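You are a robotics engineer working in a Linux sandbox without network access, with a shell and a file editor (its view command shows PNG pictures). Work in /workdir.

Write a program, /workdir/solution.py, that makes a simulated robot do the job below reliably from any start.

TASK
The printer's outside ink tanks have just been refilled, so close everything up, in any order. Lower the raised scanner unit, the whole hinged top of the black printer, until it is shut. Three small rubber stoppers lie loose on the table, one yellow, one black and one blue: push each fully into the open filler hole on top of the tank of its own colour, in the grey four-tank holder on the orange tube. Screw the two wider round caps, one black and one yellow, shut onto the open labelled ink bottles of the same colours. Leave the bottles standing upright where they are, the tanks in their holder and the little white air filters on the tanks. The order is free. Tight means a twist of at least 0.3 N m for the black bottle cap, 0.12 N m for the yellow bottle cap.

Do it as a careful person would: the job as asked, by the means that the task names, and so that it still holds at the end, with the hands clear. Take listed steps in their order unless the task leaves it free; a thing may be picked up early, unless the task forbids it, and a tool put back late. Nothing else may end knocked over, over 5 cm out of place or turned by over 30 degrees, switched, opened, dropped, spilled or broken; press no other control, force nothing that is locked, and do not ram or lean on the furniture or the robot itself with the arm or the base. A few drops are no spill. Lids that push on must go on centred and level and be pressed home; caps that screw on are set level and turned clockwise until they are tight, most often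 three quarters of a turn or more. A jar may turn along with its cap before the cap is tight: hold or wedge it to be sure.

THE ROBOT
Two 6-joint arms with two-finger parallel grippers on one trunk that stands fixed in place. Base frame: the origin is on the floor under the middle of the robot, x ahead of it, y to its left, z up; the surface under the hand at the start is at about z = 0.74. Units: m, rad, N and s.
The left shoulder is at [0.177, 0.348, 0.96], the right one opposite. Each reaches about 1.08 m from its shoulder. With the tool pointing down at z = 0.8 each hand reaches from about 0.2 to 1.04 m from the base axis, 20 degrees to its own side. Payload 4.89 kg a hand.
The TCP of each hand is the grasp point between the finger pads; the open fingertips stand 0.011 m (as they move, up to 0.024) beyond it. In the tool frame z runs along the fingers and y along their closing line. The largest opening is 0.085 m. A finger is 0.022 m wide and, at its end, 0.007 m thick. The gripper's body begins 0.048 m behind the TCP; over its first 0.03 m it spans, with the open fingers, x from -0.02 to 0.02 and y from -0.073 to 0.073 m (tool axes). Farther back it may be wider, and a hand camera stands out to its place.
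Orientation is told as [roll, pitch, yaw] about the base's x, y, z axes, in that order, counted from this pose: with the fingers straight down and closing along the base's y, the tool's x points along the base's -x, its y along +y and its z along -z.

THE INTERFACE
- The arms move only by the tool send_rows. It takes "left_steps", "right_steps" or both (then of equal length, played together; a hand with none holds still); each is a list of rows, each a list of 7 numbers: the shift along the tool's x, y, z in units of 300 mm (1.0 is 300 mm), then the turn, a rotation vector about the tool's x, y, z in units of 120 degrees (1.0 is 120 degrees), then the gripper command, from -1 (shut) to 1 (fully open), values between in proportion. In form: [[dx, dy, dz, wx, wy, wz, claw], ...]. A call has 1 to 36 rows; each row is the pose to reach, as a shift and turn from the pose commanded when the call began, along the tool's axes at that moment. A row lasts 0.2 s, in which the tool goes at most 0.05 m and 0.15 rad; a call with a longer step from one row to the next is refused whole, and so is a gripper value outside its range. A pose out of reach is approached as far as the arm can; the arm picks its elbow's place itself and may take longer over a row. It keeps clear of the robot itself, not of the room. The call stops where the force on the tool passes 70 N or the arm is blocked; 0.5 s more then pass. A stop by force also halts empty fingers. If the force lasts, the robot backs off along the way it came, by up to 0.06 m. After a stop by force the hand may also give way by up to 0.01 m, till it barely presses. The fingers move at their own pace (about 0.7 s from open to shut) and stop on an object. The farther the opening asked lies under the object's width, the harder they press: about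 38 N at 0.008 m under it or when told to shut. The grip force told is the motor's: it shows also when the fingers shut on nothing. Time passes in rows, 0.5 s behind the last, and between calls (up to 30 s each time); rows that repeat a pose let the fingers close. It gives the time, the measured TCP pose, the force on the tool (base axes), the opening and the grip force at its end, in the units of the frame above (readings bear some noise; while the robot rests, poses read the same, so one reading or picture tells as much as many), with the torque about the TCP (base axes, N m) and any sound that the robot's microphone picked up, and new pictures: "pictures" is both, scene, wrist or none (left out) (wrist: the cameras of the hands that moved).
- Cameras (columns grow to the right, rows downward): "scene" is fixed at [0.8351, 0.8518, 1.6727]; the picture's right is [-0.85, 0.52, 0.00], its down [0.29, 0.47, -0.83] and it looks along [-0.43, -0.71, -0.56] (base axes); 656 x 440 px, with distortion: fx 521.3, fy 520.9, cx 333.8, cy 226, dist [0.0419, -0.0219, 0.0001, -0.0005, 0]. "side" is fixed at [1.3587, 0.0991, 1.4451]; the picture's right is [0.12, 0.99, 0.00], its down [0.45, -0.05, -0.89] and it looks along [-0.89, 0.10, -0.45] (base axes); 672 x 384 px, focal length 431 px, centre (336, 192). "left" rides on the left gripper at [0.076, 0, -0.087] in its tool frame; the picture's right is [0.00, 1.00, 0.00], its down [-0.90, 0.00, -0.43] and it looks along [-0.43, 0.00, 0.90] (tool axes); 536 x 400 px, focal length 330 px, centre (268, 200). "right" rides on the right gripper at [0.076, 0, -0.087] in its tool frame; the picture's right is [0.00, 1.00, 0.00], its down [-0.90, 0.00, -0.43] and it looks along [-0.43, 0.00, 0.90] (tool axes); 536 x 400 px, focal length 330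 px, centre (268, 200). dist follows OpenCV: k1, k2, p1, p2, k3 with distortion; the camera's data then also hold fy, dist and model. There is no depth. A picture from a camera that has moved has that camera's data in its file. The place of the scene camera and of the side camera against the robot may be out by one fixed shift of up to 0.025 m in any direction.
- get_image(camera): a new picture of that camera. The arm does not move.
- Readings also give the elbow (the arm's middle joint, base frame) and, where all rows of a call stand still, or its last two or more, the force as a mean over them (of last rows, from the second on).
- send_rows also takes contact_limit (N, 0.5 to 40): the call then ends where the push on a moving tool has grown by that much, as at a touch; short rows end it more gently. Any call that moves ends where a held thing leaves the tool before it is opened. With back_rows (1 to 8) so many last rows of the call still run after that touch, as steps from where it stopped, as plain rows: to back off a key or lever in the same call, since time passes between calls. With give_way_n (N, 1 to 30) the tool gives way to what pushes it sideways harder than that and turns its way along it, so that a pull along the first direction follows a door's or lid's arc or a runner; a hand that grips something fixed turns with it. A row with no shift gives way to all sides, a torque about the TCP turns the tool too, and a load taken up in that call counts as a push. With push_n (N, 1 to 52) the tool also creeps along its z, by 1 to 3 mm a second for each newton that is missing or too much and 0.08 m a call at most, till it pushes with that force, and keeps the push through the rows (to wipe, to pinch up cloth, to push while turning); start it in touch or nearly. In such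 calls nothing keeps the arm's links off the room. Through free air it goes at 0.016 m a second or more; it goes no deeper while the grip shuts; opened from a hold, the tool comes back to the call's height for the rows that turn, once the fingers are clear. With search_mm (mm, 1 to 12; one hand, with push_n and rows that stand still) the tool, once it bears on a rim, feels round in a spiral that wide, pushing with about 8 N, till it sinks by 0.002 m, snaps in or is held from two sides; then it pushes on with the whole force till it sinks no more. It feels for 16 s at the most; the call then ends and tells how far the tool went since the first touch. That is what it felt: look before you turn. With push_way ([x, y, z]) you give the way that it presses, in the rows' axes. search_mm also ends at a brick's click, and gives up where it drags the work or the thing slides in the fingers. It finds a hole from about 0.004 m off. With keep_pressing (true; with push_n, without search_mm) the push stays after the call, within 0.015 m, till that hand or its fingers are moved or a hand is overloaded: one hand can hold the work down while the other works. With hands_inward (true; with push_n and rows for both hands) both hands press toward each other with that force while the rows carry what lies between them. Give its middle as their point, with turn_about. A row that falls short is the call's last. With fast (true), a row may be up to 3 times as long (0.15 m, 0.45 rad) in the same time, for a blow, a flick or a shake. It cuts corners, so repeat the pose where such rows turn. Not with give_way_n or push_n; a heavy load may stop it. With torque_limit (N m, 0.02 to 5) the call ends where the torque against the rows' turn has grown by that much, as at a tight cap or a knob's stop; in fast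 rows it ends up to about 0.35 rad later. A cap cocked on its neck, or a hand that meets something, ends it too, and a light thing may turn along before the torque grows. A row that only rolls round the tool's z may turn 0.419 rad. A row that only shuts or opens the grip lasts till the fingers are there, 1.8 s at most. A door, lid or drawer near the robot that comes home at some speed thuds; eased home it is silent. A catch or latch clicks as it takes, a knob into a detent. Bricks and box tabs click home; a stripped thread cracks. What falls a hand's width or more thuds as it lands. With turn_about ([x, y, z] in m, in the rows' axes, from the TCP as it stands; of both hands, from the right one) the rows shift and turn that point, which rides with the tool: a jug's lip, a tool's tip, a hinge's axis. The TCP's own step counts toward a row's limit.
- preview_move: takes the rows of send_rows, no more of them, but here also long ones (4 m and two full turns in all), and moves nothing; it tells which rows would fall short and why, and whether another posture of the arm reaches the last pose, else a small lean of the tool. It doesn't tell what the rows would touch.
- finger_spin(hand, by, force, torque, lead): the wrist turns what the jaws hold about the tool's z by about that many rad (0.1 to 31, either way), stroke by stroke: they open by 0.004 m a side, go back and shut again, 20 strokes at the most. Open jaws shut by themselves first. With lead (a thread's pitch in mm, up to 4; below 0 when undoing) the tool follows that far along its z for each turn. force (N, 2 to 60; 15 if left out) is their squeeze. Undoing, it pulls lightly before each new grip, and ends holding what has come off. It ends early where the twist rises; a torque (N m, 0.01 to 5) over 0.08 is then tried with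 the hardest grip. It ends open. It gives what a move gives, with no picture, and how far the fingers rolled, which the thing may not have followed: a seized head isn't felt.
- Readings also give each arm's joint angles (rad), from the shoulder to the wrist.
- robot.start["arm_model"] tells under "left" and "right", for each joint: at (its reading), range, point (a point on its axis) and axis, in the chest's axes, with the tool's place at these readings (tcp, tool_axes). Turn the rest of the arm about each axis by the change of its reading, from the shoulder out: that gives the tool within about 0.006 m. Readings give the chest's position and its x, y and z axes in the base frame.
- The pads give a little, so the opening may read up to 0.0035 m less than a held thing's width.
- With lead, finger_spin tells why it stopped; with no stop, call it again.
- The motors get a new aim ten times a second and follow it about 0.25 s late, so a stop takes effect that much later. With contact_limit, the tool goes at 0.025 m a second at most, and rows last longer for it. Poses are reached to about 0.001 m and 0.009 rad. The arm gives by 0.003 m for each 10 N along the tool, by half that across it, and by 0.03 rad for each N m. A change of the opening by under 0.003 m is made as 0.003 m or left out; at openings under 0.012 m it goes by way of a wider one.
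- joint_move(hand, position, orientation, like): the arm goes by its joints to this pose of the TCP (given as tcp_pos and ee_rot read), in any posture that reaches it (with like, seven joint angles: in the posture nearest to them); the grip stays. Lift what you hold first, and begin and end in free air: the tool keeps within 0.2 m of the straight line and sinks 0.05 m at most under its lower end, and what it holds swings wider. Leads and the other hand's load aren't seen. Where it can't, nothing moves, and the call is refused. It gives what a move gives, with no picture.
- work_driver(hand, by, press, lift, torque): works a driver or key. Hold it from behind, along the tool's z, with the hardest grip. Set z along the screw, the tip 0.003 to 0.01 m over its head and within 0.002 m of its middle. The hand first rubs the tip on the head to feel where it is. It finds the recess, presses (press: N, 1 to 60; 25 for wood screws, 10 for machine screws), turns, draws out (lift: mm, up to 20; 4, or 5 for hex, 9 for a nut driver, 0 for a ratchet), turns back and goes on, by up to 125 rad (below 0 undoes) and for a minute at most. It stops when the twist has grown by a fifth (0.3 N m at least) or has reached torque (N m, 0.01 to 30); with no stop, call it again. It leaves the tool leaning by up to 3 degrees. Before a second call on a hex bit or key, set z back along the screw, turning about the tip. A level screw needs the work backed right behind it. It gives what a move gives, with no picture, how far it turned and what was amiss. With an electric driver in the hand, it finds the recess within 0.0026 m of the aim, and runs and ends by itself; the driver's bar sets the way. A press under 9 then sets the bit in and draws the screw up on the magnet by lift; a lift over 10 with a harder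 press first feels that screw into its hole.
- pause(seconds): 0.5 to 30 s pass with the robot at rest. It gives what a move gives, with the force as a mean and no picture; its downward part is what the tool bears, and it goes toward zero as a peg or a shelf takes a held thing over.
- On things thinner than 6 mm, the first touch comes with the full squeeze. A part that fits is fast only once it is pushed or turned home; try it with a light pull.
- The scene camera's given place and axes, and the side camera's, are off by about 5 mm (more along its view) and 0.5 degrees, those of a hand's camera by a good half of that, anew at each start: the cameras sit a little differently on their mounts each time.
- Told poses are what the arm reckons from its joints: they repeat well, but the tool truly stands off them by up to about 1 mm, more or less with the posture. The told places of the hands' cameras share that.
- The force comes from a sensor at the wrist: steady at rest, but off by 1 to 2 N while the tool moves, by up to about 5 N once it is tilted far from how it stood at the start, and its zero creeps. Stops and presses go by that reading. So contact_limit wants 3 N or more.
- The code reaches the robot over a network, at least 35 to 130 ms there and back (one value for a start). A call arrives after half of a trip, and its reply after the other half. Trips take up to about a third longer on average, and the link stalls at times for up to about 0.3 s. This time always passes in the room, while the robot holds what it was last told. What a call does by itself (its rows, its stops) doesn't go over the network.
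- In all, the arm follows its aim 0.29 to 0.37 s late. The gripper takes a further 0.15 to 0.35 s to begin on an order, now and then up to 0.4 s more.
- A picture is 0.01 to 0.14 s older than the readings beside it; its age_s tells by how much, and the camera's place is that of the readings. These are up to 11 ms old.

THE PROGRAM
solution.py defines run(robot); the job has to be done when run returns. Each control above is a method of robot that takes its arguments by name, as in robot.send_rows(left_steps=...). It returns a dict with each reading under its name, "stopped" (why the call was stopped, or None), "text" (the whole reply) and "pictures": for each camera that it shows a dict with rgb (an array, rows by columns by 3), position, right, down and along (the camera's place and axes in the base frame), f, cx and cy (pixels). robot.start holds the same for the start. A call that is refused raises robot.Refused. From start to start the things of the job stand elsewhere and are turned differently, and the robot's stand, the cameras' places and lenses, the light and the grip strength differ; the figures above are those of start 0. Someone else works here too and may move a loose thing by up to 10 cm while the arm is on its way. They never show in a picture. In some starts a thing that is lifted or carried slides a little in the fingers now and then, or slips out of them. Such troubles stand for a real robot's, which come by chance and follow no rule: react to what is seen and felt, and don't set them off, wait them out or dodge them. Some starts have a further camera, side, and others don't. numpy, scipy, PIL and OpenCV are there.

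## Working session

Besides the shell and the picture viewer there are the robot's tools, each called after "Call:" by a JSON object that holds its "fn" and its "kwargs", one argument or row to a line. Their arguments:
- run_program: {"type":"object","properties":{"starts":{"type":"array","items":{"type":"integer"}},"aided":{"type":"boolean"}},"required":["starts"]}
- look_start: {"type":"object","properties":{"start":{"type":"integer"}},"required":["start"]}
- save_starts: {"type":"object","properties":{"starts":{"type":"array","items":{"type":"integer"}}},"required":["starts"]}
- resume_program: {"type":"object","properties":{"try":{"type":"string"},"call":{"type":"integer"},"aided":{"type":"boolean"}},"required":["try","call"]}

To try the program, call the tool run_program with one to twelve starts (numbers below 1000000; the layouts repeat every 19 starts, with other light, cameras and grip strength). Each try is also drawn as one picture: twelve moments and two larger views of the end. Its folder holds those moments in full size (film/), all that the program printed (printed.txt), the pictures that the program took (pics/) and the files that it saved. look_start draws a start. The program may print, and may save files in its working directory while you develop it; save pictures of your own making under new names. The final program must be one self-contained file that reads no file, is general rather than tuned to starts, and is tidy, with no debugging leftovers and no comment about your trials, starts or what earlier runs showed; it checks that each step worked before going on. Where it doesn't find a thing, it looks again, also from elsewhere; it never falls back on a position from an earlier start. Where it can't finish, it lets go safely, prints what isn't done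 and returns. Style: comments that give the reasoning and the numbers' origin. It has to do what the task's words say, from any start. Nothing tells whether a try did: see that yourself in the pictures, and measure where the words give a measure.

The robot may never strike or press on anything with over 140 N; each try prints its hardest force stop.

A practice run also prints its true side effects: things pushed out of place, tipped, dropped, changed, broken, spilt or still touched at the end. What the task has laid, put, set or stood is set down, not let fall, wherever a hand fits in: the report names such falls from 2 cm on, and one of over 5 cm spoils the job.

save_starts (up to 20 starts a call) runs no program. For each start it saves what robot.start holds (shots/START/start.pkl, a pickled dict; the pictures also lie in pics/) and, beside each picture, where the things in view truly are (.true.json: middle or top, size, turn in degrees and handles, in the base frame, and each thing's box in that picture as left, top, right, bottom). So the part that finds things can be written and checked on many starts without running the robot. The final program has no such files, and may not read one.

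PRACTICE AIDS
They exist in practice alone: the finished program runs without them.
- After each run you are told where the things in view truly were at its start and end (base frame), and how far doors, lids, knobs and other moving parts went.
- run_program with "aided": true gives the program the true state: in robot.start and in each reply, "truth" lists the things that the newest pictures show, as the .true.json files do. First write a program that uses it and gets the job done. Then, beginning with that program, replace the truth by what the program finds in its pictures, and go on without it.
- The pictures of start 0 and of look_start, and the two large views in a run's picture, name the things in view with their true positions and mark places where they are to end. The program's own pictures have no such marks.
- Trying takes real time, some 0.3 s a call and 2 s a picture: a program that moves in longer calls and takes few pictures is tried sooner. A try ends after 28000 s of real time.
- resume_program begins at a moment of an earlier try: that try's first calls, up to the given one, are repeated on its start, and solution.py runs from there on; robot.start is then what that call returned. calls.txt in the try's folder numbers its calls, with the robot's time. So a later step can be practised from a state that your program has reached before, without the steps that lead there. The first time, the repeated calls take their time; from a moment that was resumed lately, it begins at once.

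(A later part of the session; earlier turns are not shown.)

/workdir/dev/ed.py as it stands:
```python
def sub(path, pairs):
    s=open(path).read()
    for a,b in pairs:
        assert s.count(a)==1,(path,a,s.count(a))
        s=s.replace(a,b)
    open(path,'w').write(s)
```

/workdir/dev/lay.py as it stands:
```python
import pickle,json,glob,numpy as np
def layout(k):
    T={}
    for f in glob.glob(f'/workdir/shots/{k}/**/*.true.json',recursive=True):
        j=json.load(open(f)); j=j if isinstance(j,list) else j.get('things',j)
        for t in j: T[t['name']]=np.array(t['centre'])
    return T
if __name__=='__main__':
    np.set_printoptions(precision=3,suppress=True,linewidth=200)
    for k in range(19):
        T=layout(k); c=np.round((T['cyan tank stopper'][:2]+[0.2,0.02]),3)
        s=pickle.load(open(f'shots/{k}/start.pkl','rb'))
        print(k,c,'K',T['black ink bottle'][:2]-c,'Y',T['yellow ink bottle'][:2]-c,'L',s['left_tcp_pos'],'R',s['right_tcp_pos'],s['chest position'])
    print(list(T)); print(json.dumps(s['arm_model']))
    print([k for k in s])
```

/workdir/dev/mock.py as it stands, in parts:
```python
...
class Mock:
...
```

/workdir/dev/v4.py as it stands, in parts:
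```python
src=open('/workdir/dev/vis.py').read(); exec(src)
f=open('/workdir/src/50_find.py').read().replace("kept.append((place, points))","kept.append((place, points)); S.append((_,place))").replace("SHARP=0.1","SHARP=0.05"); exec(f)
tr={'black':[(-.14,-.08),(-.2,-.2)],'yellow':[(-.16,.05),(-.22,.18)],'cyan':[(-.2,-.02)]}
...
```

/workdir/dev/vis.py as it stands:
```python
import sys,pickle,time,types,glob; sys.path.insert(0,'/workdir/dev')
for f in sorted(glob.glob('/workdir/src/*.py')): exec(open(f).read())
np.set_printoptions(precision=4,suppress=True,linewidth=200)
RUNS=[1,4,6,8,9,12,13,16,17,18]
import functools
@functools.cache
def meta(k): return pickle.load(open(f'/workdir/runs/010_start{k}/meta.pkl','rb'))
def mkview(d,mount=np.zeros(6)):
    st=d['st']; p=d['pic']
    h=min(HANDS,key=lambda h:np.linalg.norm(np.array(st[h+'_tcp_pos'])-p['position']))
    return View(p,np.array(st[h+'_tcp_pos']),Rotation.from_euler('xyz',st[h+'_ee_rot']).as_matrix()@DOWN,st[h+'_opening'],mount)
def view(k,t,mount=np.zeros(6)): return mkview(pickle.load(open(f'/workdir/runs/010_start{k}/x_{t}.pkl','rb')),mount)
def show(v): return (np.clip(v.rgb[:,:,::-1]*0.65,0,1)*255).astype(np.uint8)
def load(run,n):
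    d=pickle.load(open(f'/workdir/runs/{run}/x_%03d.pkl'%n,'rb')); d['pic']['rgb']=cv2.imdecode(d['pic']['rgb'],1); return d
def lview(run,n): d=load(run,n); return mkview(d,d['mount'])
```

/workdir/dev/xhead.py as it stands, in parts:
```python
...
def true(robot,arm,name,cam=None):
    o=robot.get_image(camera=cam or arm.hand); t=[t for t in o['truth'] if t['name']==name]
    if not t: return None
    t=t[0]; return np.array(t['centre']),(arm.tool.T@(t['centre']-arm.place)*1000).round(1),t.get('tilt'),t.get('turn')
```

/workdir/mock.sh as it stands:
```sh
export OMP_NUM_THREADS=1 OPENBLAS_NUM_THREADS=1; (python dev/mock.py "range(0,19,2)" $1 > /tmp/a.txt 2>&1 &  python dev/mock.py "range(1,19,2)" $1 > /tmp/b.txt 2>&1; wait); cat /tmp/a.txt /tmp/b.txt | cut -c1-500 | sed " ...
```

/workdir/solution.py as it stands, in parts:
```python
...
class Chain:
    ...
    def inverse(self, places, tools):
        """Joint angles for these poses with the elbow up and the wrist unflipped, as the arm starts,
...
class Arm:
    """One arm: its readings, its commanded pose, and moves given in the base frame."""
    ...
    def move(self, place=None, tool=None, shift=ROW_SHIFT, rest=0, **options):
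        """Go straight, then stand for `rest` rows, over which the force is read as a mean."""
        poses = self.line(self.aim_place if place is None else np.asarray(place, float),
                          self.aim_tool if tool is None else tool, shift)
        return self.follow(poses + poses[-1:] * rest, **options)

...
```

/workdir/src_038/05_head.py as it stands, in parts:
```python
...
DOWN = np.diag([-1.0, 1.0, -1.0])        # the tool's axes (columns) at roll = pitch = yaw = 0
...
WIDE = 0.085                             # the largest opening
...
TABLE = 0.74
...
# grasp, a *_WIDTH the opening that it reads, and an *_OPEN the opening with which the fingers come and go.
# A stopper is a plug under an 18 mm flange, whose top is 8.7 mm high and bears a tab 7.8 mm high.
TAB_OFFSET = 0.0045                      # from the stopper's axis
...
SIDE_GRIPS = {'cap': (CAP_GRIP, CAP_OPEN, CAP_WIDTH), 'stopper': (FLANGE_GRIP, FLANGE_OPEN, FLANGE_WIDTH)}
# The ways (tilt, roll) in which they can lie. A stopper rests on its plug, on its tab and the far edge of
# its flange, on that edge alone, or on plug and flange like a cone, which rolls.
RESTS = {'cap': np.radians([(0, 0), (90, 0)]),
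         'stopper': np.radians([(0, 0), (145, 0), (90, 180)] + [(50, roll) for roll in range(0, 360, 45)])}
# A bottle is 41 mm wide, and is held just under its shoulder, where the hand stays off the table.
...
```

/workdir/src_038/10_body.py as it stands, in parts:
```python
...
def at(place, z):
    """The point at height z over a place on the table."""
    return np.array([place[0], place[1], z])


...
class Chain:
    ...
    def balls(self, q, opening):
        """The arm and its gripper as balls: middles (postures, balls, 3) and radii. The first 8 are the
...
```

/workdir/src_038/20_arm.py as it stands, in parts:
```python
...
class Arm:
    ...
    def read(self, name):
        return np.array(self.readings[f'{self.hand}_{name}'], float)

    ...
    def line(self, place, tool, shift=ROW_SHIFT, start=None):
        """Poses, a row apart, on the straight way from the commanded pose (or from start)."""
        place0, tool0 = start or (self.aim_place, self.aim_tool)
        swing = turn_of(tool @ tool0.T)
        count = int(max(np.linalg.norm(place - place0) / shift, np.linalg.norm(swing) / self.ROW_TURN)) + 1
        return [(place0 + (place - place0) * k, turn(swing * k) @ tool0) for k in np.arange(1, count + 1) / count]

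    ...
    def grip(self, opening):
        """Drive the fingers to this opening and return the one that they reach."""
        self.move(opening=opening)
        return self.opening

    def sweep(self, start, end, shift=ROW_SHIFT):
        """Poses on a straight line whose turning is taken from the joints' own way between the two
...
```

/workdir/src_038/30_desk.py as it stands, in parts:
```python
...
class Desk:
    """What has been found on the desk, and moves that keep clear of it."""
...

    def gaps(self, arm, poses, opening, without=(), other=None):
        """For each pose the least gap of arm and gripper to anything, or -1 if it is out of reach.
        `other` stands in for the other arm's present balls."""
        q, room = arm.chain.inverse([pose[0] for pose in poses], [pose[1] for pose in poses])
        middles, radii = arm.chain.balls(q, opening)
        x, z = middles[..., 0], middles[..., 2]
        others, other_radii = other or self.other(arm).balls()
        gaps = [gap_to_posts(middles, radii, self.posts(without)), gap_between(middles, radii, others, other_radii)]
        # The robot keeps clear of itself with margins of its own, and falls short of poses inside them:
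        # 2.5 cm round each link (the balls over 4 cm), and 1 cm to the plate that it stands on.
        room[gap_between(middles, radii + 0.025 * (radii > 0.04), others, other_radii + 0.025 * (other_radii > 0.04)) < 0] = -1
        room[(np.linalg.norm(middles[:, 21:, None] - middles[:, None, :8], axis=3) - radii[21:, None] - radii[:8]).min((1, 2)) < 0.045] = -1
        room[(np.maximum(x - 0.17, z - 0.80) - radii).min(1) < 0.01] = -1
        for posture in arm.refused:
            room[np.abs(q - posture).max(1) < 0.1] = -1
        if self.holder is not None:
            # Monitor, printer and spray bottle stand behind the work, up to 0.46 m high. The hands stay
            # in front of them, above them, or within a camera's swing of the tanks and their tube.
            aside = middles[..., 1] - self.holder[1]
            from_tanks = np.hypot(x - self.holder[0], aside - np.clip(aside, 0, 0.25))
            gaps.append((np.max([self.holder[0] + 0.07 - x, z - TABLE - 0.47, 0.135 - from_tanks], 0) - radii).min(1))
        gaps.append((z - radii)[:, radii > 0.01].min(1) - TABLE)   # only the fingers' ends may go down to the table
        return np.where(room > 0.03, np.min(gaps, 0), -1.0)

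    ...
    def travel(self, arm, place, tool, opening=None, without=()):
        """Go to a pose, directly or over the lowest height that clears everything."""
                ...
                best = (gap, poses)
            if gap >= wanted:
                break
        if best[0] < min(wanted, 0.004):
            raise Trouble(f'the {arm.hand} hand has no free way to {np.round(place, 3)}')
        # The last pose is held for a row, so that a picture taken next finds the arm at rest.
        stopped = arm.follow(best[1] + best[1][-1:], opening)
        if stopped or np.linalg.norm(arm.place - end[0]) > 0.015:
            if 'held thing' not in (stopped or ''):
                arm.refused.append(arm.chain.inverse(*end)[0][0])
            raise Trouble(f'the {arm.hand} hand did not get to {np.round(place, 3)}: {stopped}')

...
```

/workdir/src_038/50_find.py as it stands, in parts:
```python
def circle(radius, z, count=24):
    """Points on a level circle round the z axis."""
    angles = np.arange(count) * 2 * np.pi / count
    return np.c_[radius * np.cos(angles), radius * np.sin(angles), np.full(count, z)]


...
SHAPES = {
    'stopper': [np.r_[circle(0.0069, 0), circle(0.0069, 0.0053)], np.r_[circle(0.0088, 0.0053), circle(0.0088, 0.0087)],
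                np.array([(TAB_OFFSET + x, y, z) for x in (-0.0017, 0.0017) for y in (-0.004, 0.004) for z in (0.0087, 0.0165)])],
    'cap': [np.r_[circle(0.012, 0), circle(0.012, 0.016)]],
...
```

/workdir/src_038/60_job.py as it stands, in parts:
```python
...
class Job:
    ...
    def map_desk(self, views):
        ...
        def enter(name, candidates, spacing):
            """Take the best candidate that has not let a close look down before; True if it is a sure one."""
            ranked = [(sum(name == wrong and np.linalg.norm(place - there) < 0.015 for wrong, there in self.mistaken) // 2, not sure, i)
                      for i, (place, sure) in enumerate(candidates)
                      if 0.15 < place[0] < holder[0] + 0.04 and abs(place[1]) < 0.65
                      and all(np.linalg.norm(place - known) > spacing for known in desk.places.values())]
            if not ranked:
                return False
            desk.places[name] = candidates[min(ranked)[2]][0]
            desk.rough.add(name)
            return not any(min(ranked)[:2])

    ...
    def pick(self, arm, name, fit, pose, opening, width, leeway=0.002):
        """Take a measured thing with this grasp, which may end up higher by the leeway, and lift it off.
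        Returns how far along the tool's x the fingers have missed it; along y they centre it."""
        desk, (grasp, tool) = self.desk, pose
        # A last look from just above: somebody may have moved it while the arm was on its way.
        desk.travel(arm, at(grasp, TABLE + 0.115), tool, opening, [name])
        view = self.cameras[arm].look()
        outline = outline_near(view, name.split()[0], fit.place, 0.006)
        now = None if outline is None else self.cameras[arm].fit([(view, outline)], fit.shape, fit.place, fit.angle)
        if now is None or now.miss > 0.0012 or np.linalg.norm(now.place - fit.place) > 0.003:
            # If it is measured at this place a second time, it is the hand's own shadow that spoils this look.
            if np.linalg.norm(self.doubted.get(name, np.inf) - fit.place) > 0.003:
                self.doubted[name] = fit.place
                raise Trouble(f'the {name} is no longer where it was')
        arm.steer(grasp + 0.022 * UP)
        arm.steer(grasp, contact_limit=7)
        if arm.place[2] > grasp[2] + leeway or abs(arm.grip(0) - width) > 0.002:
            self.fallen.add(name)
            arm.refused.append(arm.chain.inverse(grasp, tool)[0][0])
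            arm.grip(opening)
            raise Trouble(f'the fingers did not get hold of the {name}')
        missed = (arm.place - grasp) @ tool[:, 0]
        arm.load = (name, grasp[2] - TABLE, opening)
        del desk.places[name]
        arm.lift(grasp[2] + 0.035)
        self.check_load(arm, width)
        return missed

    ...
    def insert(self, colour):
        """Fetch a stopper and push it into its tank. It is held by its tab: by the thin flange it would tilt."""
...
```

```bash
cd /workdir && python - <<'E'
import json,glob,numpy as np,collections
R=collections.defaultdict(list)
for k in range(19):
    T={}
    for f in glob.glob(f'shots/{k}/**/*.true.json',recursive=True):
        j=json.load(open(f)); j=j if isinstance(j,list) else j.get('things',j)
        for t in j: T[t['name']]=t
    c=np.array(T['cyan tank stopper']['centre'][:2])+[0.2,0.02]
    R['T'].append(np.r_[c,0,0,0,0])
    for n,t in T.items():
        R[n].append(np.r_[np.array(t['centre'])-[c[0],c[1],0],t.get('size') or [0,0,0]])
np.set_printoptions(precision=3,suppress=True,linewidth=200)
for n,v in R.items():
    v=np.array([x[:6] for x in v if len(x)>=6]); 
    if len(v): print(n,len(v),v[:,:3].min(0),v[:,:3].max(0),v[:,3:].max(0))
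E
python dev/lay.py | cut -c1-70 | head -19
```

```text
T 19 [ 0.48 -0.08  0.  ] [0.63 0.07 0.  ] [0. 0. 0.]
scanner unit 19 [0.424 0.269 0.987] [0.424 0.27  0.987] [0. 0. 0.]
cyan tank stopper 19 [-0.2   -0.02   0.748] [-0.2   -0.02   0.748] [0.018 0.018 0.017]
cyan ink tank 19 [ 0.022 -0.022  0.782] [ 0.023 -0.022  0.782] [0.041 0.041 0.078]
yellow tank stopper 19 [-0.16   0.05   0.748] [-0.16   0.05   0.748] [0.018 0.018 0.017]
yellow ink tank 19 [-0.023  0.022  0.782] [-0.022  0.022  0.782] [0.041 0.041 0.078]
black tank stopper 19 [-0.14  -0.08   0.748] [-0.14  -0.08   0.748] [0.018 0.018 0.017]
black ink tank 19 [-0.023 -0.022  0.782] [-0.022 -0.022  0.782] [0.041 0.041 0.078]
black ink bottle 19 [-0.231 -0.424  0.801] [-0.024 -0.153  0.801] [0.042 0.042 0.123]
yellow ink bottle 19 [-0.247 -0.014  0.801] [-0.041  0.416  0.801] [0.042 0.042 0.123]
spray bottle trigger 8 [0.025 0.617 0.965] [0.025 0.617 0.965] [0. 0. 0.]
air filter 2 [-0.011 -0.012  0.83 ] [0.011 0.012 0.83 ] [0.011 0.011 0.016]
spray bottle 1 [0.025 0.58  0.875] [0.025 0.58  0.875] [0.111 0.058 0.27 ]
0 [ 0.53 -0.03] K [-0.095 -0.153] Y [-0.099  0.168] L [0.3489, 0.6328,
1 [ 0.53 -0.08] K [-0.173 -0.403] Y [-0.153  0.406] L [0.3794, 0.5957,
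2 [ 0.58 -0.08] K [-0.14  -0.371] Y [-0.154  0.111] L [0.3913, 0.5757,
3 [ 0.48 -0.03] K [-0.081 -0.32 ] Y [-0.121  0.382] L [0.3517, 0.1639,
4 [ 0.48 -0.03] K [-0.03  -0.386] Y [-0.06   0.141] L [0.3683, 0.1222,
5 [0.58 0.02] K [-0.191 -0.325] Y [-0.215  0.273] L [0.3357, 0.1948, 1
6 [ 0.58 -0.08] K [-0.024 -0.297] Y [-0.247  0.033] L [0.4003, 0.5711,
7 [0.63 0.02] K [-0.172 -0.37 ] Y [-0.115  0.211] L [0.3558, 0.1546, 1
8 [0.53 0.07] K [-0.144 -0.265] Y [-0.12  -0.014] L [0.3245, 0.2127, 1
9 [ 0.58 -0.08] K [-0.151 -0.315] Y [-0.041  0.18 ] L [0.3734, 0.1062,
10 [ 0.53 -0.03] K [-0.053 -0.238] Y [-0.166  0.274] L [0.4252, 0.2102
11 [ 0.58 -0.03] K [-0.101 -0.228] Y [-0.151  0.387] L [0.4097, 0.2397
12 [ 0.63 -0.08] K [-0.231 -0.328] Y [-0.074  0.416] L [0.3655, 0.6105
13 [ 0.58 -0.08] K [-0.116 -0.227] Y [-0.102  0.017] L [0.3862, 0.5832
14 [ 0.58 -0.08] K [-0.135 -0.424] Y [-0.112  0.273] L [0.3736, 0.1047
15 [ 0.58 -0.08] K [-0.045 -0.26 ] Y [-0.071  0.153] L [0.4044, 0.5818
16 [ 0.63 -0.08] K [-0.112 -0.222] Y [-0.138  0.098] L [0.3585, 0.1488
17 [0.53 0.02] K [-0.127 -0.284] Y [-0.232  0.125] L [0.3328, 0.1992, 
18 [ 0.48 -0.08] K [-0.1   -0.173] Y [-0.173  0.305] L [0.3683, 0.6088
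```

View /workdir/start0/pics/000_scene.png

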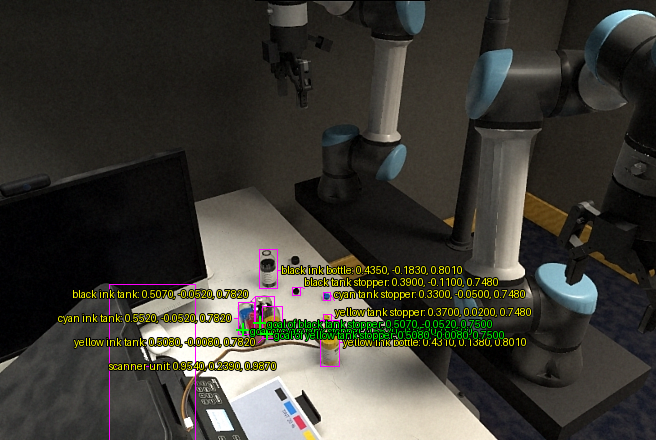

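```bash
cd /workdir && grep -n -A14 "^ *9[78][0-9]\.[0-9] #53[5-9]" runs/038_start42/log.txt | cut -c1-420 | head -40; tail -8 runs/038_start42/calls.txt | cut -c1-300
```

```text
233: 978.0 #538 doubt 12 ['black bottle', 'black cap', 'black stopper', 'black tank', 'cyan tank', 'magenta tank', 'yellow bottle', 'yellow cap', 'yellow tank']
234: 978.0 #538 survey {'cyan tank': [3.3, -0.3], 'yellow bottle': [0.0, 3.0], 'black bottle': [2.0, -2.0], 'yellow cap': [-0.3, 4.0], 'black cap': [-0.3, 1.8], 'black stopper': [358.1, 738.4]} 0.0
235: 978.0 #538 PLUG  black
236- 986.5 #540 TROUBLE the left hand did not get to [0.49  0.521 0.9  ]: None
237- 986.5 #540 RECOVER 
238- 989.8 #541 TROUBLE the left hand did not get to [0.33 0.13 1.24]: None
239- 989.8 #541 RECOVER 
240- 989.8 #541 TROUBLE the left hand cannot get to [0.33 0.13 1.24]
241- 989.8 #541 RECOVER 
242- 989.8 #541 TROUBLE the left hand cannot get to [0.33 0.13 1.24]
243- 989.8 #541 RECOVER 
244- 989.8 #541 TROUBLE the left hand cannot get to [0.33 0.13 1.24]
245- 989.8 #541 RECOVER 
246- 989.8 #541 end; real 1593 s, cpu 174 s, 199 pictures
534 972.1 s send_rows
535 975.0 s send_rows
536 975.1 s get_image
537 978.0 s send_rows
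538 978.1 s get_image
539 983.5 s send_rows
540 986.5 s send_rows
541 989.8 s send_rows
```

```bash
cd /workdir && cat > dev/x37.py <<'E'
def run(robot):
    print(robot.start['text'])
    r=dict(robot.start); a=Arm(robot,'left',r)
    print(a.joints,a.chain.inverse(a.place,a.tool), a.chain.limits)
    print(a.move(a.place+[0,0,0.1])); print(r['text'][:900])
    print(a.joints,a.chain.inverse(a.place,a.tool))
E
cat src/*.py dev/x37.py > solution.py
```

```text
(no output)
```

Call:
{"fn": "resume_program", "kwargs": {
  "try": "038_start42",
  "call": 540,
  "aided": true
}}

```text
start 42: the program ran to its end; ended at 988 s after 1 calls; force stops 0; side effects: black tank/cap on the floor; spray is still touched; picture: runs/039_start42/film.png
truly, at the start (base frame, m): scanner unit middle [0.904, 0.239, 0.987], turned to 31.3 degrees (shut 0.0, open 50.0); cyan tank stopper middle [0.28, -0.05, 0.748], turned -90.0 degrees; cyan ink tank middle [0.502, -0.052, 0.782], turned -90.0 degrees; yellow tank stopper middle [0.32, 0.02, 0.748], turned -90.0 degrees; yellow ink tank middle [0.457, -0.008, 0.782], turned -90.0 degrees; black tank stopper middle [0.34, -0.11, 0.748], turned -90.0 degrees; black ink tank middle [0.457, -0.052, 0.782], turned -90.0 degrees; black ink bottle middle [0.45, -0.416, 0.801], turned 173.0 degrees; yellow ink bottle middle [0.42, 0.111, 0.801], turned -169.0 degrees; spray bottle trigger middle [0.505, 0.587, 0.965], turned to -0.0 degrees (shut 0.0, open 20.0); cyan bottle cap middle [0.659, -0.377, 0.858], turned -92.0 degrees; spray bottle middle [0.505, 0.55, 0.875], turned -90.0 degrees; computer screen middle [0.851, -0.148, 1.001], turned to -0.0 degrees (shut 0.0, open 20.0)
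truly, at the end (base frame, m): scanner unit middle [0.904, 0.239, 0.987], turned to 31.3 degrees (shut 0.0, open 50.0); cyan tank stopper middle [0.536, -0.169, 0.749], turned 63.0 degrees; cyan ink tank middle [0.503, -0.052, 0.782], turned -90.0 degrees; yellow tank stopper middle [0.459, -0.008, 0.825], turned -95.0 degrees; yellow ink tank middle [0.459, -0.008, 0.782], turned -90.0 degrees; black tank stopper middle [0.132, -0.217, 0.009], turned -12.0 degrees; black ink tank middle [0.458, -0.052, 0.782], turned -90.0 degrees; black ink bottle middle [0.45, -0.416, 0.801], turned 173.0 degrees; yellow ink bottle middle [0.42, 0.111, 0.801], turned -169.0 degrees; spray bottle trigger middle [0.508, 0.587, 0.966], turned to -0.0 degrees (shut 0.0, open 20.0); spray bottle middle [0.506, 0.55, 0.875], turned -91.0 degrees; sponge middle [0.54, 0.66, 0.756]; index card middle [0.4, 0.65, 0.74], turned -5.0 degrees; scan key middle [0.664, 0.296, 0.859], slid to -0.0 (shut 0.0, open 0.001); rubber stamp middle [0.56, 0.77, 0.779], turned -90.0 degrees; control panel middle [0.678, 0.255, 0.861], turned to 57.0 degrees (shut 0.0, open 72.0)
truly, parts that move: scanner unit turns from 0 (shut) to 50 (open) degrees: 31.3 at the start, 31.3 to 31.3 on the way, 31.3 at the end; spray bottle trigger turns from 0 (shut) to 20 (open) degrees: -0 at the start, -0 to -0 on the way, -0 at the end; computer screen turns from 0 (shut) to 20 (open) degrees: -0 at the start, -0 to -0 on the way, -0 at the end; scan key slides from 0 (shut) to 1 (open) mm: -0 at the start, -0 to -0 on the way, -0 at the end; control panel turns from 0 (shut) to 72 (open) degrees: 57 at the start, 57 to 57 on the way, 57 at the end
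clock: 986.5
left_tcp_pos: [0.4936, 0.5223, 0.9216]
left_ee_rot: [0.037, -0.064, 0.218]
left_wrist_force: [-2.5, -4.8, 51.4]
left_wrist_torque: [1.16, -1.42, -0.24]
left_opening: 0.0851
left_finger_force: 0.0
left_joint angles: [-0.531, -0.017, 0.0, 2.217, 2.269, 1.585, -0.311]
left_elbow: [0.0569, 0.41, 1.3849]
right_tcp_pos: [0.4191, -0.4811, 1.3396]
right_ee_rot: [0.002, 0.0, 0.0]
right_wrist_force: [0.3, -0.6, -0.3]
right_wrist_torque: [0.1, 0.04, -0.07]
right_opening: 0.0851
right_finger_force: 0.1
right_joint angles: [-0.541, -0.222, 0.0, 1.236, 1.014, 1.571, -0.541]
right_elbow: [-0.0158, -0.366, 1.3749]
left joints allow a turn about the tool's z of: [2.618, -3.316]
chest position: [-0.0007, -0.0006, 0.9599]
chest axes: [[1.0, 0.0, 0.0008], [0.0, 1.0, 0.0009], [-0.0008, -0.0009, 1.0]]
[-0.531 -0.017  2.217  2.269  1.585 -0.311] (array([[-0.52887761, -0.01788603,  2.21544432,  2.26859881,  1.58611369,
        -0.31025803]]), array([0.64689568])) [[-2.96706  2.96706]
 [-1.65806  1.95477]
 [ 0.03491  2.86234]
 [-1.15192  4.76475]
 [-2.96706  2.96706]
 [-3.05433  3.05433]]
None
clock: 987.8
left_tcp_pos: [0.4953, 0.5262, 0.9985]
left_ee_rot: [0.003, 0.0, 0.227]
left_wrist_force: [-1.0, -0.6, -1.1]
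left_wrist_torque: [0.05, -0.05, 0.01]
left_opening: 0.0847
left_finger_force: 0.1
left_joint angles: [-0.541, -0.087, 0.0, 2.032, 1.944, 1.574, -0.312]
left_elbow: [0.0321, 0.3949, 1.3829]
right_tcp_pos: [0.4202, -0.4793, 1.3396]
right_ee_rot: [0.0, 0.0, 0.0]
right_wrist_force: [-0.1, 0.2, -0.3]
right_wrist_torque: [0.0, 0.0, -0.06]
right_opening: 0.0851
right_finger_force: 0.0
right_joint angles: [-0.539, -0.22, 0.0, 1.236, 1.014, 1.571, -0.539]
right_elbow: [-0.0158, -0.366, 1.3749]
left joints allow a turn about the tool's z of: [2.618, -3.316]
chest position: [0.0002, -0.0001, 0.9598]
chest axes: [[1.0, 0.0, 0.0], [0.0, 1.0, 0.0], [0.0, 0.0, 1.0]]
[-0.541 -0.087  2.032  1.944  1.574 -0.312] (array([[-0.54194615, -0.08477243,  2.03097945,  1.94591879,  1.57330438,
        -0.31497977]]), array([0.83136055]))
```

```bash
cd /workdir && cat dev/ed.py && python - <<'E'
import sys; sys.path.insert(0,'dev')
from ed import sub
sub('src/05_head.py',[
("""# A stopper is a plug under an 18 mm flange, whose top is 8.7 mm high and bears a tab 7.8 mm high.""",
 """# A stopper is a chamfered plug under an 18 mm flange, whose top is 9 mm high and bears a tab 7.3 mm high."""),
("""# The ways (tilt, roll) in which they can lie. A stopper rests on its plug, on its tab and the far edge of
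# its flange, on that edge alone, or on plug and flange like a cone, which rolls.""",
"""# The ways (tilt, roll) in which they can lie. A stopper rests on its plug's end, on its tab and the far or
# the near edge of its flange, or on its chamfer like a cone, which rolls."""),
("[(0, 0), (145, 0), (90, 180)] + [(50, roll) for roll in range(0, 360, 45)]","[(0, 0), (145, 0), (99, 180)] + [(50, roll) for roll in range(0, 360, 30)]"),
])
sub('src/50_find.py',[
("""    'stopper': [np.r_[circle(0.0069, 0), circle(0.0069, 0.0053)], np.r_[circle(0.0088, 0.0053), circle(0.0088, 0.0087)],
                np.array([(TAB_OFFSET + x, y, z) for x in (-0.0017, 0.0017) for y in (-0.004, 0.004) for z in (0.0087, 0.0165)])],""",
"""    'stopper': [np.r_[circle(0.0049, 0), circle(0.0069, 0.0024), circle(0.0069, 0.0052)],
                np.r_[circle(0.0086, 0.0052), circle(0.0086, 0.009)],
                np.array([(TAB_OFFSET + x, y, z) for x in (-0.0016, 0.0016) for y in (-0.0039, 0.0039) for z in (0.009, 0.0163)])],"""),
])
sub('src/30_desk.py',[
("""    def gaps(self, arm, poses""","""    def far_edge(self, y):
        \"\"\"How far ahead the free part of the desk goes. Monitor and printer stand behind the holder;
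        farther to the sides than the bottles stand, other things come forward, such as the spray bottle.\"\"\"
        return self.holder[0] + 0.07 - 0.8 * np.maximum(np.abs(y - self.holder[1]) - 0.4, 0)

    def gaps(self, arm, poses"""),
("""            # Monitor, printer and spray bottle stand behind the work, up to 0.46 m high. The hands stay
            # in front of them, above them, or within a camera's swing of the tanks and their tube.
            aside = middles[..., 1] - self.holder[1]
""","""            # The hands stay over the free part of the desk, above the monitor, which is 0.46 m high,
            # or within a camera's swing of the tanks and their tube.
            aside = y - self.holder[1]
"""),
("x, z = middles[..., 0], middles[..., 2]","x, y, z = np.moveaxis(middles, 2, 0)"),
("[self.holder[0] + 0.07 - x, z - TABLE - 0.47","[self.far_edge(y) - x, z - TABLE - 0.47"),
("""            if 'held thing' not in (stopped or ''):
""","""            if 'held thing' not in (stopped or '') and place[2] < TABLE + 0.47:   # higher up, nothing is in the way
"""),
])
sub('src/60_job.py',[
("if 0.15 < place[0] < holder[0] + 0.04 and abs(place[1]) < 0.65","if 0.15 < place[0] < desk.far_edge(place[1]) - 0.03 and abs(place[1]) < 0.65"),
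])
E
./build.sh; sed -n 1,80p dev/mock.py | cut -c1-220
```

```text
def sub(path, pairs):
    s=open(path).read()
    for a,b in pairs:
        assert s.count(a)==1,(path,a,s.count(a))
        s=s.replace(a,b)
    open(path,'w').write(s)
1460 solution.py
exec(open('/workdir/dev/vis.py').read())
from lay import layout
class Refused(Exception): pass
class Mock:
    Refused=Refused
    def __init__(s,k,seed=None):
        s.start=pickle.load(open(f'/workdir/shots/{k}/start.pkl','rb')); T=layout(k); c=s.c=T['cyan tank stopper'][:2]+[0.2,0.02]
        s.P={n+' stopper':T[n+' tank stopper'][:2] for n in ('black','yellow','cyan')}; s.P['black cap']=c+[-0.2,-0.2]; s.P['yellow cap']=c+[-0.22,0.18]
        s.A={'cyan stopper':-0.785,'black stopper':-2.356,'yellow stopper':2.356}
        s.B={n+' bottle':T[n+' ink bottle'][:2] for n in ('black','yellow')}
        if seed is not None:
            g=np.random.default_rng(seed)
            for n in s.P:
                for i in range(100):
                    p=s.P[n]+heading(g.uniform(0,6.28))[:2]*g.uniform(0.02,0.1)
                    if p[0]>c[0]-0.30 and np.abs(p-c).max()>0.075 and all(np.linalg.norm(p-b)>0.045 for b in s.B.values()) and all(np.linalg.norm(p-o)>0.035 for m,o in s.P.items() if m!=n): s.P[n]=p; break
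                if n in s.A: s.A[n]=g.uniform(-3.14,3.14)
        s.ch={h:Chain(s.start,h) for h in HANDS}; s.rd={k:v for k,v in s.start.items() if k!='pictures'}; s.held={h:None for h in HANDS}; s.t=0; s.pics=0; s.turned={}; s.notes=[]; s.done=set()
        s.pose={h:(np.array(s.rd[h+'_tcp_pos']),Rotation.from_euler('xyz',s.rd[h+'_ee_rot']).as_matrix()@DOWN) for h in HANDS}; s.q={h:np.array(s.rd[h+'_joint angles'])[Chain.USED] for h in HANDS}
    def send_rows(s,left_steps=None,right_steps=None,**k):
        h='left' if left_steps else 'right'; rows=np.array(left_steps or right_steps); p0,R0=s.pose[h]; stopped=None
        ps=p0+rows[:,:3]*0.3@R0.T; Rs=R0@turn(rows[:,3:6]*np.radians(120))
        dp=np.linalg.norm(np.diff(np.r_[[p0],ps],axis=0),axis=1); dR=turn_of(np.r_[[R0],Rs[:-1]].transpose(0,2,1)@Rs)
        pure=(dp<1e-5)&(np.abs(dR[:,:2]).max(1)<1e-4)
        if len(rows)>36 or dp.max()>0.05 or (np.linalg.norm(dR,axis=1)>np.where(pure,0.419,0.15)).any(): raise Refused(f'step {dp.max()} {np.linalg.norm(dR,axis=1).max()}')
        s.t+=0.6+(max(0.2*len(rows),dp.sum()/0.025) if 'contact_limit' in k else 0.2*len(rows))
        held=s.held[h]; p,R=ps[-1].copy(),Rs[-1]
        if 'push_n' in k and not np.abs(dR).max()>1e-4: p[2]-=0.03
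        if 'contact_limit' in k or ('push_n' in k and not np.abs(dR).max()>1e-4):
            floor=0
            near_t=np.abs(p[:2]-s.c).max()<0.04; near_b=min(np.linalg.norm(p[:2]-b) for b in s.B.values())
            if p[0]>s.c[0]+0.15: floor=0.965
            elif held and held[0] in s.P: floor=0.8483 if near_t else 0.8805 if near_b<0.0013 else 0.8895 if near_b<0.02 else held[1]
            elif near_t: floor=0.8565
            if p[2]<floor: p[2]=floor; stopped='force' if 'contact_limit' in k else None
        q,room=s.ch[h].inverse(ps,Rs); jump=np.abs(np.diff(np.r_[[s.q[h]],q],axis=0)).max()
        if room.min()<0 or jump>0.6: s.notes.append(f'{h} room {room.min():.2f} jump {jump:.2f} to {p.round(2)}')
        s.q[h]=q[-1]; s.pose[h]=(p,R); op=(rows[-1,6]+1)/2*0.085; tz=0
        if held and op>held[2]+0.002:
            n=held[0]; s.held[h]=None
            if n in s.P:
                s.P[n]=(p+R@held[3])[:2]; d=R@held[4]; s.A[n]=np.arctan2(d[1],d[0])
                if p[2]>0.82: del s.P[n]
        elif not held and op<0.001:
            for n,x in list(s.P.items())+list(s.B.items()):
                if np.linalg.norm(x-p[:2])<0.008 and p[2]<(0.78 if n in s.P else 0.885):
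                    w=0.0235 if 'cap' in n or p[2]>0.86 else 0.0405 if 'bottle' in n else 0.0037 if np.linalg.norm(x-p[:2])>0.003 else 0.0175
                    s.held[h]=(n,p[2],w,R.T@(at(x,p[2])-p),R.T@heading(s.A.get(n,0)))
        elif held and held[0] in s.B and p[2]>0.86:
            s.turned[held[0]]=s.turned.get(held[0],0)+dR[:,2].sum(); tz=max(0,s.turned[held[0]]-4.45)*1.4
            if 'torque_limit' in k and tz>0: R=R@turn(-tz/1.4*UP); s.pose[h]=(p,R); s.turned[held[0]]=4.45; tz=0; stopped='torque'; s.q[h]=s.ch[h].inverse(p,R)[0][0]
        if s.held[h]: op=s.held[h][2]
        q=s.q[h]; s.rd.update({h+'_tcp_pos':p,h+'_ee_rot':Rotation.from_matrix(R@DOWN).as_euler('xyz'),h+'_opening':op,h+'_joint angles':[*q[:2],0,*q[2:]],h+'_wrist_torque':[0,0,tz],'stopped':stopped,'text':'','clock':s.
        return dict(s.rd)
def look(c): M.pics+=1; return c.arm
Camera.look=look
def fit(c,si,kind,place,angle=None):
    n=min(M.P,key=lambda n:np.linalg.norm(M.P[n]-place)); c.trained=True
    if angle is None and len(si)<3: M.notes.append(f'{n}: {len(si)} views')
    return Fit(1,0.0003,kind,M.P[n].copy(),M.A.get(n,0),0,0)
Camera.fit=fit; Camera.learn=lambda *a:0
find_holder=lambda v:(0.6,M.c+0.002,0.0)
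bottle_places=lambda v,c:[M.B[c+' bottle']+0.002]
loose_things=lambda v,c,d:[(2 if len(v)>4 or not int(sys.argv[2] if len(sys.argv)>2 else 0) else 1,n.split()[1],p+0.002) for n,p in M.P.items() if n.startswith(c)]
def bare_spots(v):
    g=level_grid((0.42,0),(0.16,0.3),0.01,0)[...,:2].reshape(-1,2); return g[(g[:,0]>M.c[0]-0.29)&(g[:,0]<M.c[0]-0.12)]
outline_near=lambda *a:1; end_evenness=lambda *a:1
def find_hole(v,c,*a):
    if len(v)==2 and c=='black': M.notes.append('tanks 2 views')
    return 0.6,M.c+tank_corner(c,0)
def find_neck(v,near,*a,**k):
    if len(v)==2: M.notes.append('neck 2 views')
    return 0.7,min(M.B.values(),key=lambda b:np.linalg.norm(b-near))
find_name_plate=lambda v:at(M.c+(0.284,0.275),1.087) if len(v)>1 else None
_ma=Job.move_aside
def ma(s,n,*a): M.notes.append('aside '+n); return _ma(s,n,*a)
Job.move_aside=ma
if __name__=='__main__':
    ks=eval(sys.argv[1]); seed=int(sys.argv[2]) if len(sys.argv)>2 else None
    for k in ks:
```

```bash
cd /workdir && time bash mock.sh
```

```text
0: t 396 pics 49 cpu 3 ok []
2: t 445 pics 62 cpu 4 ok ['aside yellow stopper']
4: t 433 pics 56 cpu 4 ok ['aside black cap']
6: t 449 pics 62 cpu 3 ok ['aside cyan stopper']
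8: t 517 pics 79 cpu 5 ok ['aside black stopper', 'aside yellow stopper', 'aside yellow cap']
10: t 397 pics 49 cpu 3 ok []
12: t 397 pics 49 cpu 4 ok []
14: t 402 pics 49 cpu 4 ok []
16: t 430 pics 62 cpu 3 ok ['aside yellow stopper']
18: t 671 pics 119 cpu 15 ['the yellow cap: the left hand has no free way to [0.42 0.48 1.34]', 'the yellow cap: the left hand has no free way to [0.317 0.28  0.817]', 'Not done: the yellow cap'] ['aside black cap']
1: t 442 pics 56 cpu 4 ok ['aside black cap']
3: t 399 pics 49 cpu 4 ok []
5: t 396 pics 49 cpu 3 ok []
7: t 394 pics 49 cpu 3 ok []
9: t 400 pics 49 cpu 4 ok []
11: t 397 pics 49 cpu 3 ok []
13: t 438 pics 62 cpu 4 ok ['aside yellow stopper']
15: t 402 pics 49 cpu 3 ok []
17: t 426 pics 56 cpu 4 ok ['aside yellow cap']
real	0m47.998s
user	1m16.616s
sys	0m3.380s
```

```bash
cd /workdir && python - <<'E'
import sys; sys.path.insert(0,'dev')
from ed import sub
sub('src/30_desk.py',[
("""farther to the sides than the bottles stand, other things come forward, such as the spray bottle.""","""farther to the sides than the bottles, a spray bottle and a beaker come up to 0.1 m nearer."""),
("0.8 * np.maximum(np.abs(y - self.holder[1]) - 0.4, 0)","np.clip(np.abs(y - self.holder[1]) - 0.42, 0, 0.1)")])
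E
./build.sh; bash mock.sh; for s in 1 2; do bash mock.sh $s; done
```

```text
1460 solution.py
0: t 396 pics 49 cpu 3 ok []
2: t 445 pics 62 cpu 4 ok ['aside yellow stopper']
4: t 431 pics 56 cpu 4 ok ['aside black cap']
6: t 449 pics 62 cpu 4 ok ['aside cyan stopper']
8: t 517 pics 79 cpu 5 ok ['aside black stopper', 'aside yellow stopper', 'aside yellow cap']
10: t 397 pics 49 cpu 4 ok []
12: t 397 pics 49 cpu 4 ok []
14: t 402 pics 49 cpu 4 ok []
16: t 430 pics 62 cpu 3 ok ['aside yellow stopper']
18: t 671 pics 119 cpu 16 ['the yellow cap: the left hand has no free way to [0.42 0.48 1.34]', 'the yellow cap: the left hand has no free way to [0.317 0.28  0.817]', 'Not done: the yellow cap'] ['aside black cap']
1: t 438 pics 56 cpu 4 ok ['aside black cap']
3: t 399 pics 49 cpu 4 ok []
5: t 396 pics 49 cpu 4 ok []
7: t 394 pics 49 cpu 3 ok []
9: t 400 pics 49 cpu 4 ok []
11: t 397 pics 49 cpu 4 ok []
13: t 438 pics 62 cpu 4 ok ['aside yellow stopper']
15: t 402 pics 49 cpu 3 ok []
17: t 426 pics 56 cpu 4 ok ['aside yellow cap']
0: t 423 pics 53 cpu 3 ok []
2: t 425 pics 53 cpu 3 ok []
4: t 968 pics 214 cpu 14 ['the yellow cap: there is no room for the fingers at the yellow cap', 'Not done: the yellow cap'] ['aside black cap', 'aside yellow cap']
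6: t 469 pics 64 cpu 4 ok ['aside cyan stopper']
8: t 448 pics 60 cpu 4 ok ['aside yellow cap']
10: t 423 pics 53 cpu 4 ok []
12: t 422 pics 53 cpu 4 ok []
14: t 419 pics 53 cpu 3 ok []
16: t 484 pics 76 cpu 4 ok ['aside cyan stopper', 'aside black stopper']
18: t 737 pics 134 cpu 17 ['the yellow cap: the left hand has no free way to [0.42 0.48 1.34]', 'the yellow cap: the left hand has no free way to [0.317 0.28  0.817]', 'Not done: the yellow cap'] ['aside black stopper', 'aside black cap']
1: t 435 pics 53 cpu 4 ok []
3: t 507 pics 71 cpu 4 ok ['aside yellow stopper', 'aside black cap']
5: t 446 pics 60 cpu 4 ok ['aside yellow cap']
7: t 418 pics 53 cpu 3 ok []
9: t 425 pics 53 cpu 3 ok []
11: t 412 pics 53 cpu 4 ok []
13: t 416 pics 56 cpu 4 ok []
15: t 425 pics 53 cpu 4 ok []
17: t 472 pics 66 cpu 4 ok ['aside yellow stopper']
0: t 458 pics 66 cpu 4 ok ['aside yellow stopper']
2: t 463 pics 66 cpu 4 ok ['aside cyan stopper']
4: t 458 pics 60 cpu 4 ok ['aside black cap']
6: t 416 pics 53 cpu 3 ok []
8: t 465 pics 66 cpu 4 ok ['aside black stopper']
10: t 426 pics 53 cpu 4 ok []
12: t 444 pics 60 cpu 4 ok ['aside black cap']
14: t 482 pics 70 cpu 4 ok ['aside black stopper', 'aside black cap']
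16: t 416 pics 53 cpu 3 ok []
18: t 733 pics 126 cpu 17 ['the yellow cap: the left hand has no free way to [0.42 0.48 1.34]', 'the yellow cap: the left hand has no free way to [0.317 0.28  0.817]', 'Not done: the yellow cap'] ['aside black cap']
1: t 426 pics 53 cpu 4 ok []
3: t 426 pics 53 cpu 4 ok []
5: t 420 pics 53 cpu 4 ok []
7: t 412 pics 53 cpu 3 ok []
9: t 427 pics 53 cpu 4 ok []
11: t 417 pics 53 cpu 3 ok []
13: t 445 pics 60 cpu 4 ok ['aside black cap']
15: t 431 pics 53 cpu 3 ok []
17: t 736 pics 177 cpu 12 ['the black cap: the left hand cannot get to [ 0.309 -0.266  0.855]', 'Not done: the black cap'] []
```

```bash
cd /workdir && tail -12 dev/mock.py | cut -c1-250; cat > dev/why5.py <<'E'
import sys; k=int(sys.argv[1]); seed=int(sys.argv[2]) if len(sys.argv)>2 else None
src=open('/workdir/dev/mock.py').read().split("if __name__")[0]; exec(src)
M=Mock(k,seed)
t0=Desk.travel
def tr(d,arm,place,tool,opening=None,without=()):
    try: return t0(d,arm,place,tool,opening,without)
    except Trouble as e:
        print(e); start=(arm.aim_place,arm.aim_tool); end=(np.array(place),tool); print('from',start[0],arm.read('ee_rot'),arm.joints, 'holder',d.holder)
        for h in (None,0.18,0.32,0.52):
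            if h is None: poses=arm.sweep(start,end)
            else:
                rise,drop=[(at(p,max(p[2],TABLE+h)),t) for p,t in (start,end)]; poses=arm.line(*rise)+arm.sweep(rise,drop)+arm.line(*end,start=drop)
            g=d.gaps(arm,[start]+poses,WIDE,without); print(h,(g*1000).round())
            i=g.argmin(); q=arm.chain.inverse(*([start]+poses)[i])[0]; m,r=arm.chain.balls(q,WIDE); m=m[0]
            gg=np.maximum(d.far_edge(m[:,1])-m[:,0],m[:,2]-TABLE-0.47)-r; j=gg.argmin(); print('  ball',j,m[j],r[j],gg[j],([start]+poses)[i][0])
        raise SystemExit
Desk.travel=tr
run(M)
E
python dev/why5.py 18;  python dev/why5.py 17 2
```

```text
    if len(v)==2: M.notes.append('neck 2 views')
    return 0.7,min(M.B.values(),key=lambda b:np.linalg.norm(b-near))
find_name_plate=lambda v:at(M.c+(0.284,0.275),1.087) if len(v)>1 else None
_ma=Job.move_aside
def ma(s,n,*a): M.notes.append('aside '+n); return _ma(s,n,*a)
Job.move_aside=ma
if __name__=='__main__':
    ks=eval(sys.argv[1]); seed=int(sys.argv[2]) if len(sys.argv)>2 else None
    for k in ks:
        M=Mock(k,None if seed is None else seed*100+k); t0=time.time(); print(k,end=': ')
        _p=print; out=[]; print=lambda *a:out.append(' '.join(map(str,a))); run(M); print=_p
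        print('t %.0f pics %d cpu %.0f'%(M.t,M.pics,time.time()-t0),list(dict.fromkeys(out)),list(dict.fromkeys(M.notes)),flush=True)
the left hand has no free way to [0.42 0.48 1.34]
from [0.3166 0.2795 0.8167] [-0.     -1.1    -1.7453] [-0.6993  0.189   2.5983  1.8026  0.9617 -2.7785] holder [ 0.48 -0.08]
None [ 23.  48.  45.  38.  31.  24.  18.  13.   8.   4.   1.   2.   1.   3.  20.  23.  55.  87. 119.]
  ball 31 [0.4043 0.4668 1.2535] 0.045 0.0007155859151527361 [0.374  0.3909 1.1074]
0.18 [   23.    43.    51. -1000.    59.    45.    38.    31.    24.    18.    13.     8.     9.     3.     2.     4.    20.    23.    40.    66.    93.   119.   119.]
  ball 32 [0.3429 0.4287 0.9971] 0.045 0.07337239097003044 [0.3166 0.2795 0.92  ]
0.32 [   23.    46.    56. -1000.    73.    73.    73.    59.    45.    38.    31.    24.    19.    23.    21.    15.    13.    21.    24.    27.    45.    63.    82.   100.   119.   119.]
  ball 32 [0.3429 0.4287 1.0155] 0.045 0.07337254186486085 [0.3166 0.2795 0.9384]
0.52 [   23.    47.    59. -1000.    73.    73.    73.    73.    73.    73.    80.    87.    91.    84.    80.    79.    73.    71.    77.    69.    67.    69.    75.    82.    90.    97.   104.   112.
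   119.   119.]
  ball 32 [0.3429 0.4287 1.0268] 0.045 0.07337254420634735 [0.3166 0.2795 0.9497]
All done.
```

```bash
cd /workdir && cat > /tmp/q.py <<'E'
import sys
src=open('/workdir/dev/mock.py').read().split("if __name__")[0]; exec(src)
M=Mock(18); a=Arm(M,'left',dict(M.start))
tool=Rotation.from_euler('xyz',[0,-1.1,-1.7453]).as_matrix()@DOWN
for z in np.arange(0.81,1.1,0.02):
    print(round(z,2),*a.chain.inverse([0.3166,0.2795,z],tool))
E
python /tmp/q.py
```

```text
0.81 [[-0.6993  0.2179  2.602   1.8351  0.9617 -2.7785]] [0.2604]
0.83 [[-0.6993  0.1334  2.5897  1.7384  0.9617 -2.7785]] [0.2727]
0.85 [[-0.6993  0.0543  2.5732  1.6428  0.9617 -2.7786]] [0.2758]
0.87 [[-0.6994 -0.0186  2.5528  1.5495  0.9617 -2.7786]] [0.2758]
0.89 [[-0.6994 -0.0847  2.5288  1.4594  0.9617 -2.7786]] [0.2758]
0.91 [[-0.6994 -0.144   2.5016  1.3729  0.9617 -2.7786]] [0.2758]
0.93 [[-0.6994 -0.1964  2.4714  1.2904  0.9617 -2.7786]] [0.2758]
0.95 [[-0.6994 -0.2422  2.4387  1.2118  0.9617 -2.7786]] [0.2758]
0.97 [[-0.6994 -0.2818  2.4036  1.1371  0.9617 -2.7786]] [0.2758]
0.99 [[-0.6994 -0.3156  2.3663  1.0661  0.9617 -2.7786]] [0.2758]
1.01 [[-0.6994 -0.344   2.3271  0.9984  0.9617 -2.7786]] [0.2758]
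1.03 [[-0.6994 -0.3676  2.2862  0.9339  0.9617 -2.7786]] [0.2758]
1.05 [[-0.6994 -0.3866  2.2435  0.8722  0.9617 -2.7786]] [0.2758]
1.07 [[-0.6994 -0.4016  2.1993  0.813   0.9617 -2.7786]] [0.2758]
1.09 [[-0.6994 -0.4129  2.1536  0.756   0.9617 -2.7786]] [0.2758]
```

```bash
cd /workdir && python - <<'E'
import sys; sys.path.insert(0,'dev')
from ed import sub
sub('src/30_desk.py',[
("""    def far_edge(self, y):
        \"\"\"How far ahead the free part of the desk goes. Monitor and printer stand behind the holder;
        farther to the sides than the bottles, a spray bottle and a beaker come up to 0.1 m nearer.\"\"\"""",
"""    def far_edge(self, y, z=TABLE):
        \"\"\"How far ahead the free part of the desk goes. Monitor and printer stand behind the holder; farther
        to the sides than the bottles, things come 0.1 m nearer, of which the spray bottle is tallest (0.27 m).\"\"\""""),
("- 0.42, 0, 0.1)","- 0.42, 0, 0.1) * (z < TABLE + 0.33)"),
("self.far_edge(y) - x","self.far_edge(y, z) - x")])
E
./build.sh; bash mock.sh | grep -v " ok "; python dev/why5.py 17 217; python - <<'E'
src=open('/workdir/dev/mock.py').read().split("if __name__")[0]; exec(src)
for k,s in ((4,104),(17,217)):
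    M=Mock(k,s); print(M.c,{n:(p-M.c).round(3) for n,p in {**M.P,**M.B}.items()})
E
```

```text
1460 solution.py
the left hand cannot get to [ 0.309 -0.266  0.855]
from [ 0.405 -0.262  0.96 ] [ 0.     -0.      0.9974] [0.926  0.6883 1.1039 1.7922 1.5707 1.9237] holder [0.53 0.02]
None [   87.    75.    63.    53.    45.    42.    45.    45.    34.    28. -1000.]
  ball 21 [ 0.3856 -0.1052  1.0971] 0.045 0.16941907773853643 [ 0.3092 -0.2665  0.855 ]
0.18 [   87.    87.    81.    76.    72.    69.    69.    63.    53.    43.    36.    32.    28. -1000.]
  ball 21 [ 0.3856 -0.1052  1.0971] 0.045 0.16941907773853643 [ 0.3092 -0.2665  0.855 ]
0.32 [   87.    92.    92.    92.   100.   108.   115.   111.    97.    85.    75.    65.    57.    51.    47.    40.    33.    30. -1000.]
  ball 21 [ 0.3856 -0.1052  1.0971] 0.045 0.16941907773853643 [ 0.3092 -0.2665  0.855 ]
0.52 [   87.    92.    92.    92.   118.    98. -1000. -1000. -1000. -1000. -1000. -1000. -1000. -1000. -1000. -1000. -1000. -1000.    80.    71.    65.    59.    51.    46.    40.    33.    30. -1000.]
  ball 43 [ 0.4572 -0.2833  1.2559] 0.012 0.13084164470262366 [ 0.405  -0.262   1.2171]
[ 0.48 -0.03] {'black stopper': array([-0.1  , -0.144]), 'yellow stopper': array([-0.125,  0.085]), 'cyan stopper': array([-0.205, -0.073]), 'black cap': array([-0.189, -0.223]), 'yellow cap': array([-0.298,  0.161]), 'black bottle': array([-0.03 , -0.386]), 'yellow bottle': array([-0.06 ,  0.141])}
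[0.53 0.02] {'black stopper': array([-0.091, -0.141]), 'yellow stopper': array([-0.099,  0.009]), 'cyan stopper': array([-0.183, -0.031]), 'black cap': array([-0.221, -0.286]), 'yellow cap': array([-0.142,  0.149]), 'black bottle': array([-0.127, -0.284]), 'yellow bottle': array([-0.232,  0.125])}
```

```bash
cd /workdir && python - <<'E'
import sys; sys.path.insert(0,'dev')
from ed import sub
sub('src/60_job.py',[
("""        # A last look from just above: somebody may have moved it while the arm was on its way.
        desk.travel(arm, at(grasp, TABLE + 0.115), tool, opening, [name])""",
"""        arm.grip(opening)
        # A last look from just above: somebody may have moved it while the arm was on its way.
        desk.travel(arm, at(grasp, TABLE + 0.115), tool, without=[name])""")])
E
./build.sh; python dev/why5.py 17 217 | head -3
```

```text
1461 solution.py
the left hand cannot get to [ 0.309 -0.266  0.855]
from [ 0.405 -0.262  0.96 ] [ 0.     -0.      0.9974] [0.926  0.6883 1.1039 1.7922 1.5707 1.9237] holder [0.53 0.02]
None [   87.    75.    63.    53.    45.    42.    45.    45.    34.    28. -1000.]
```

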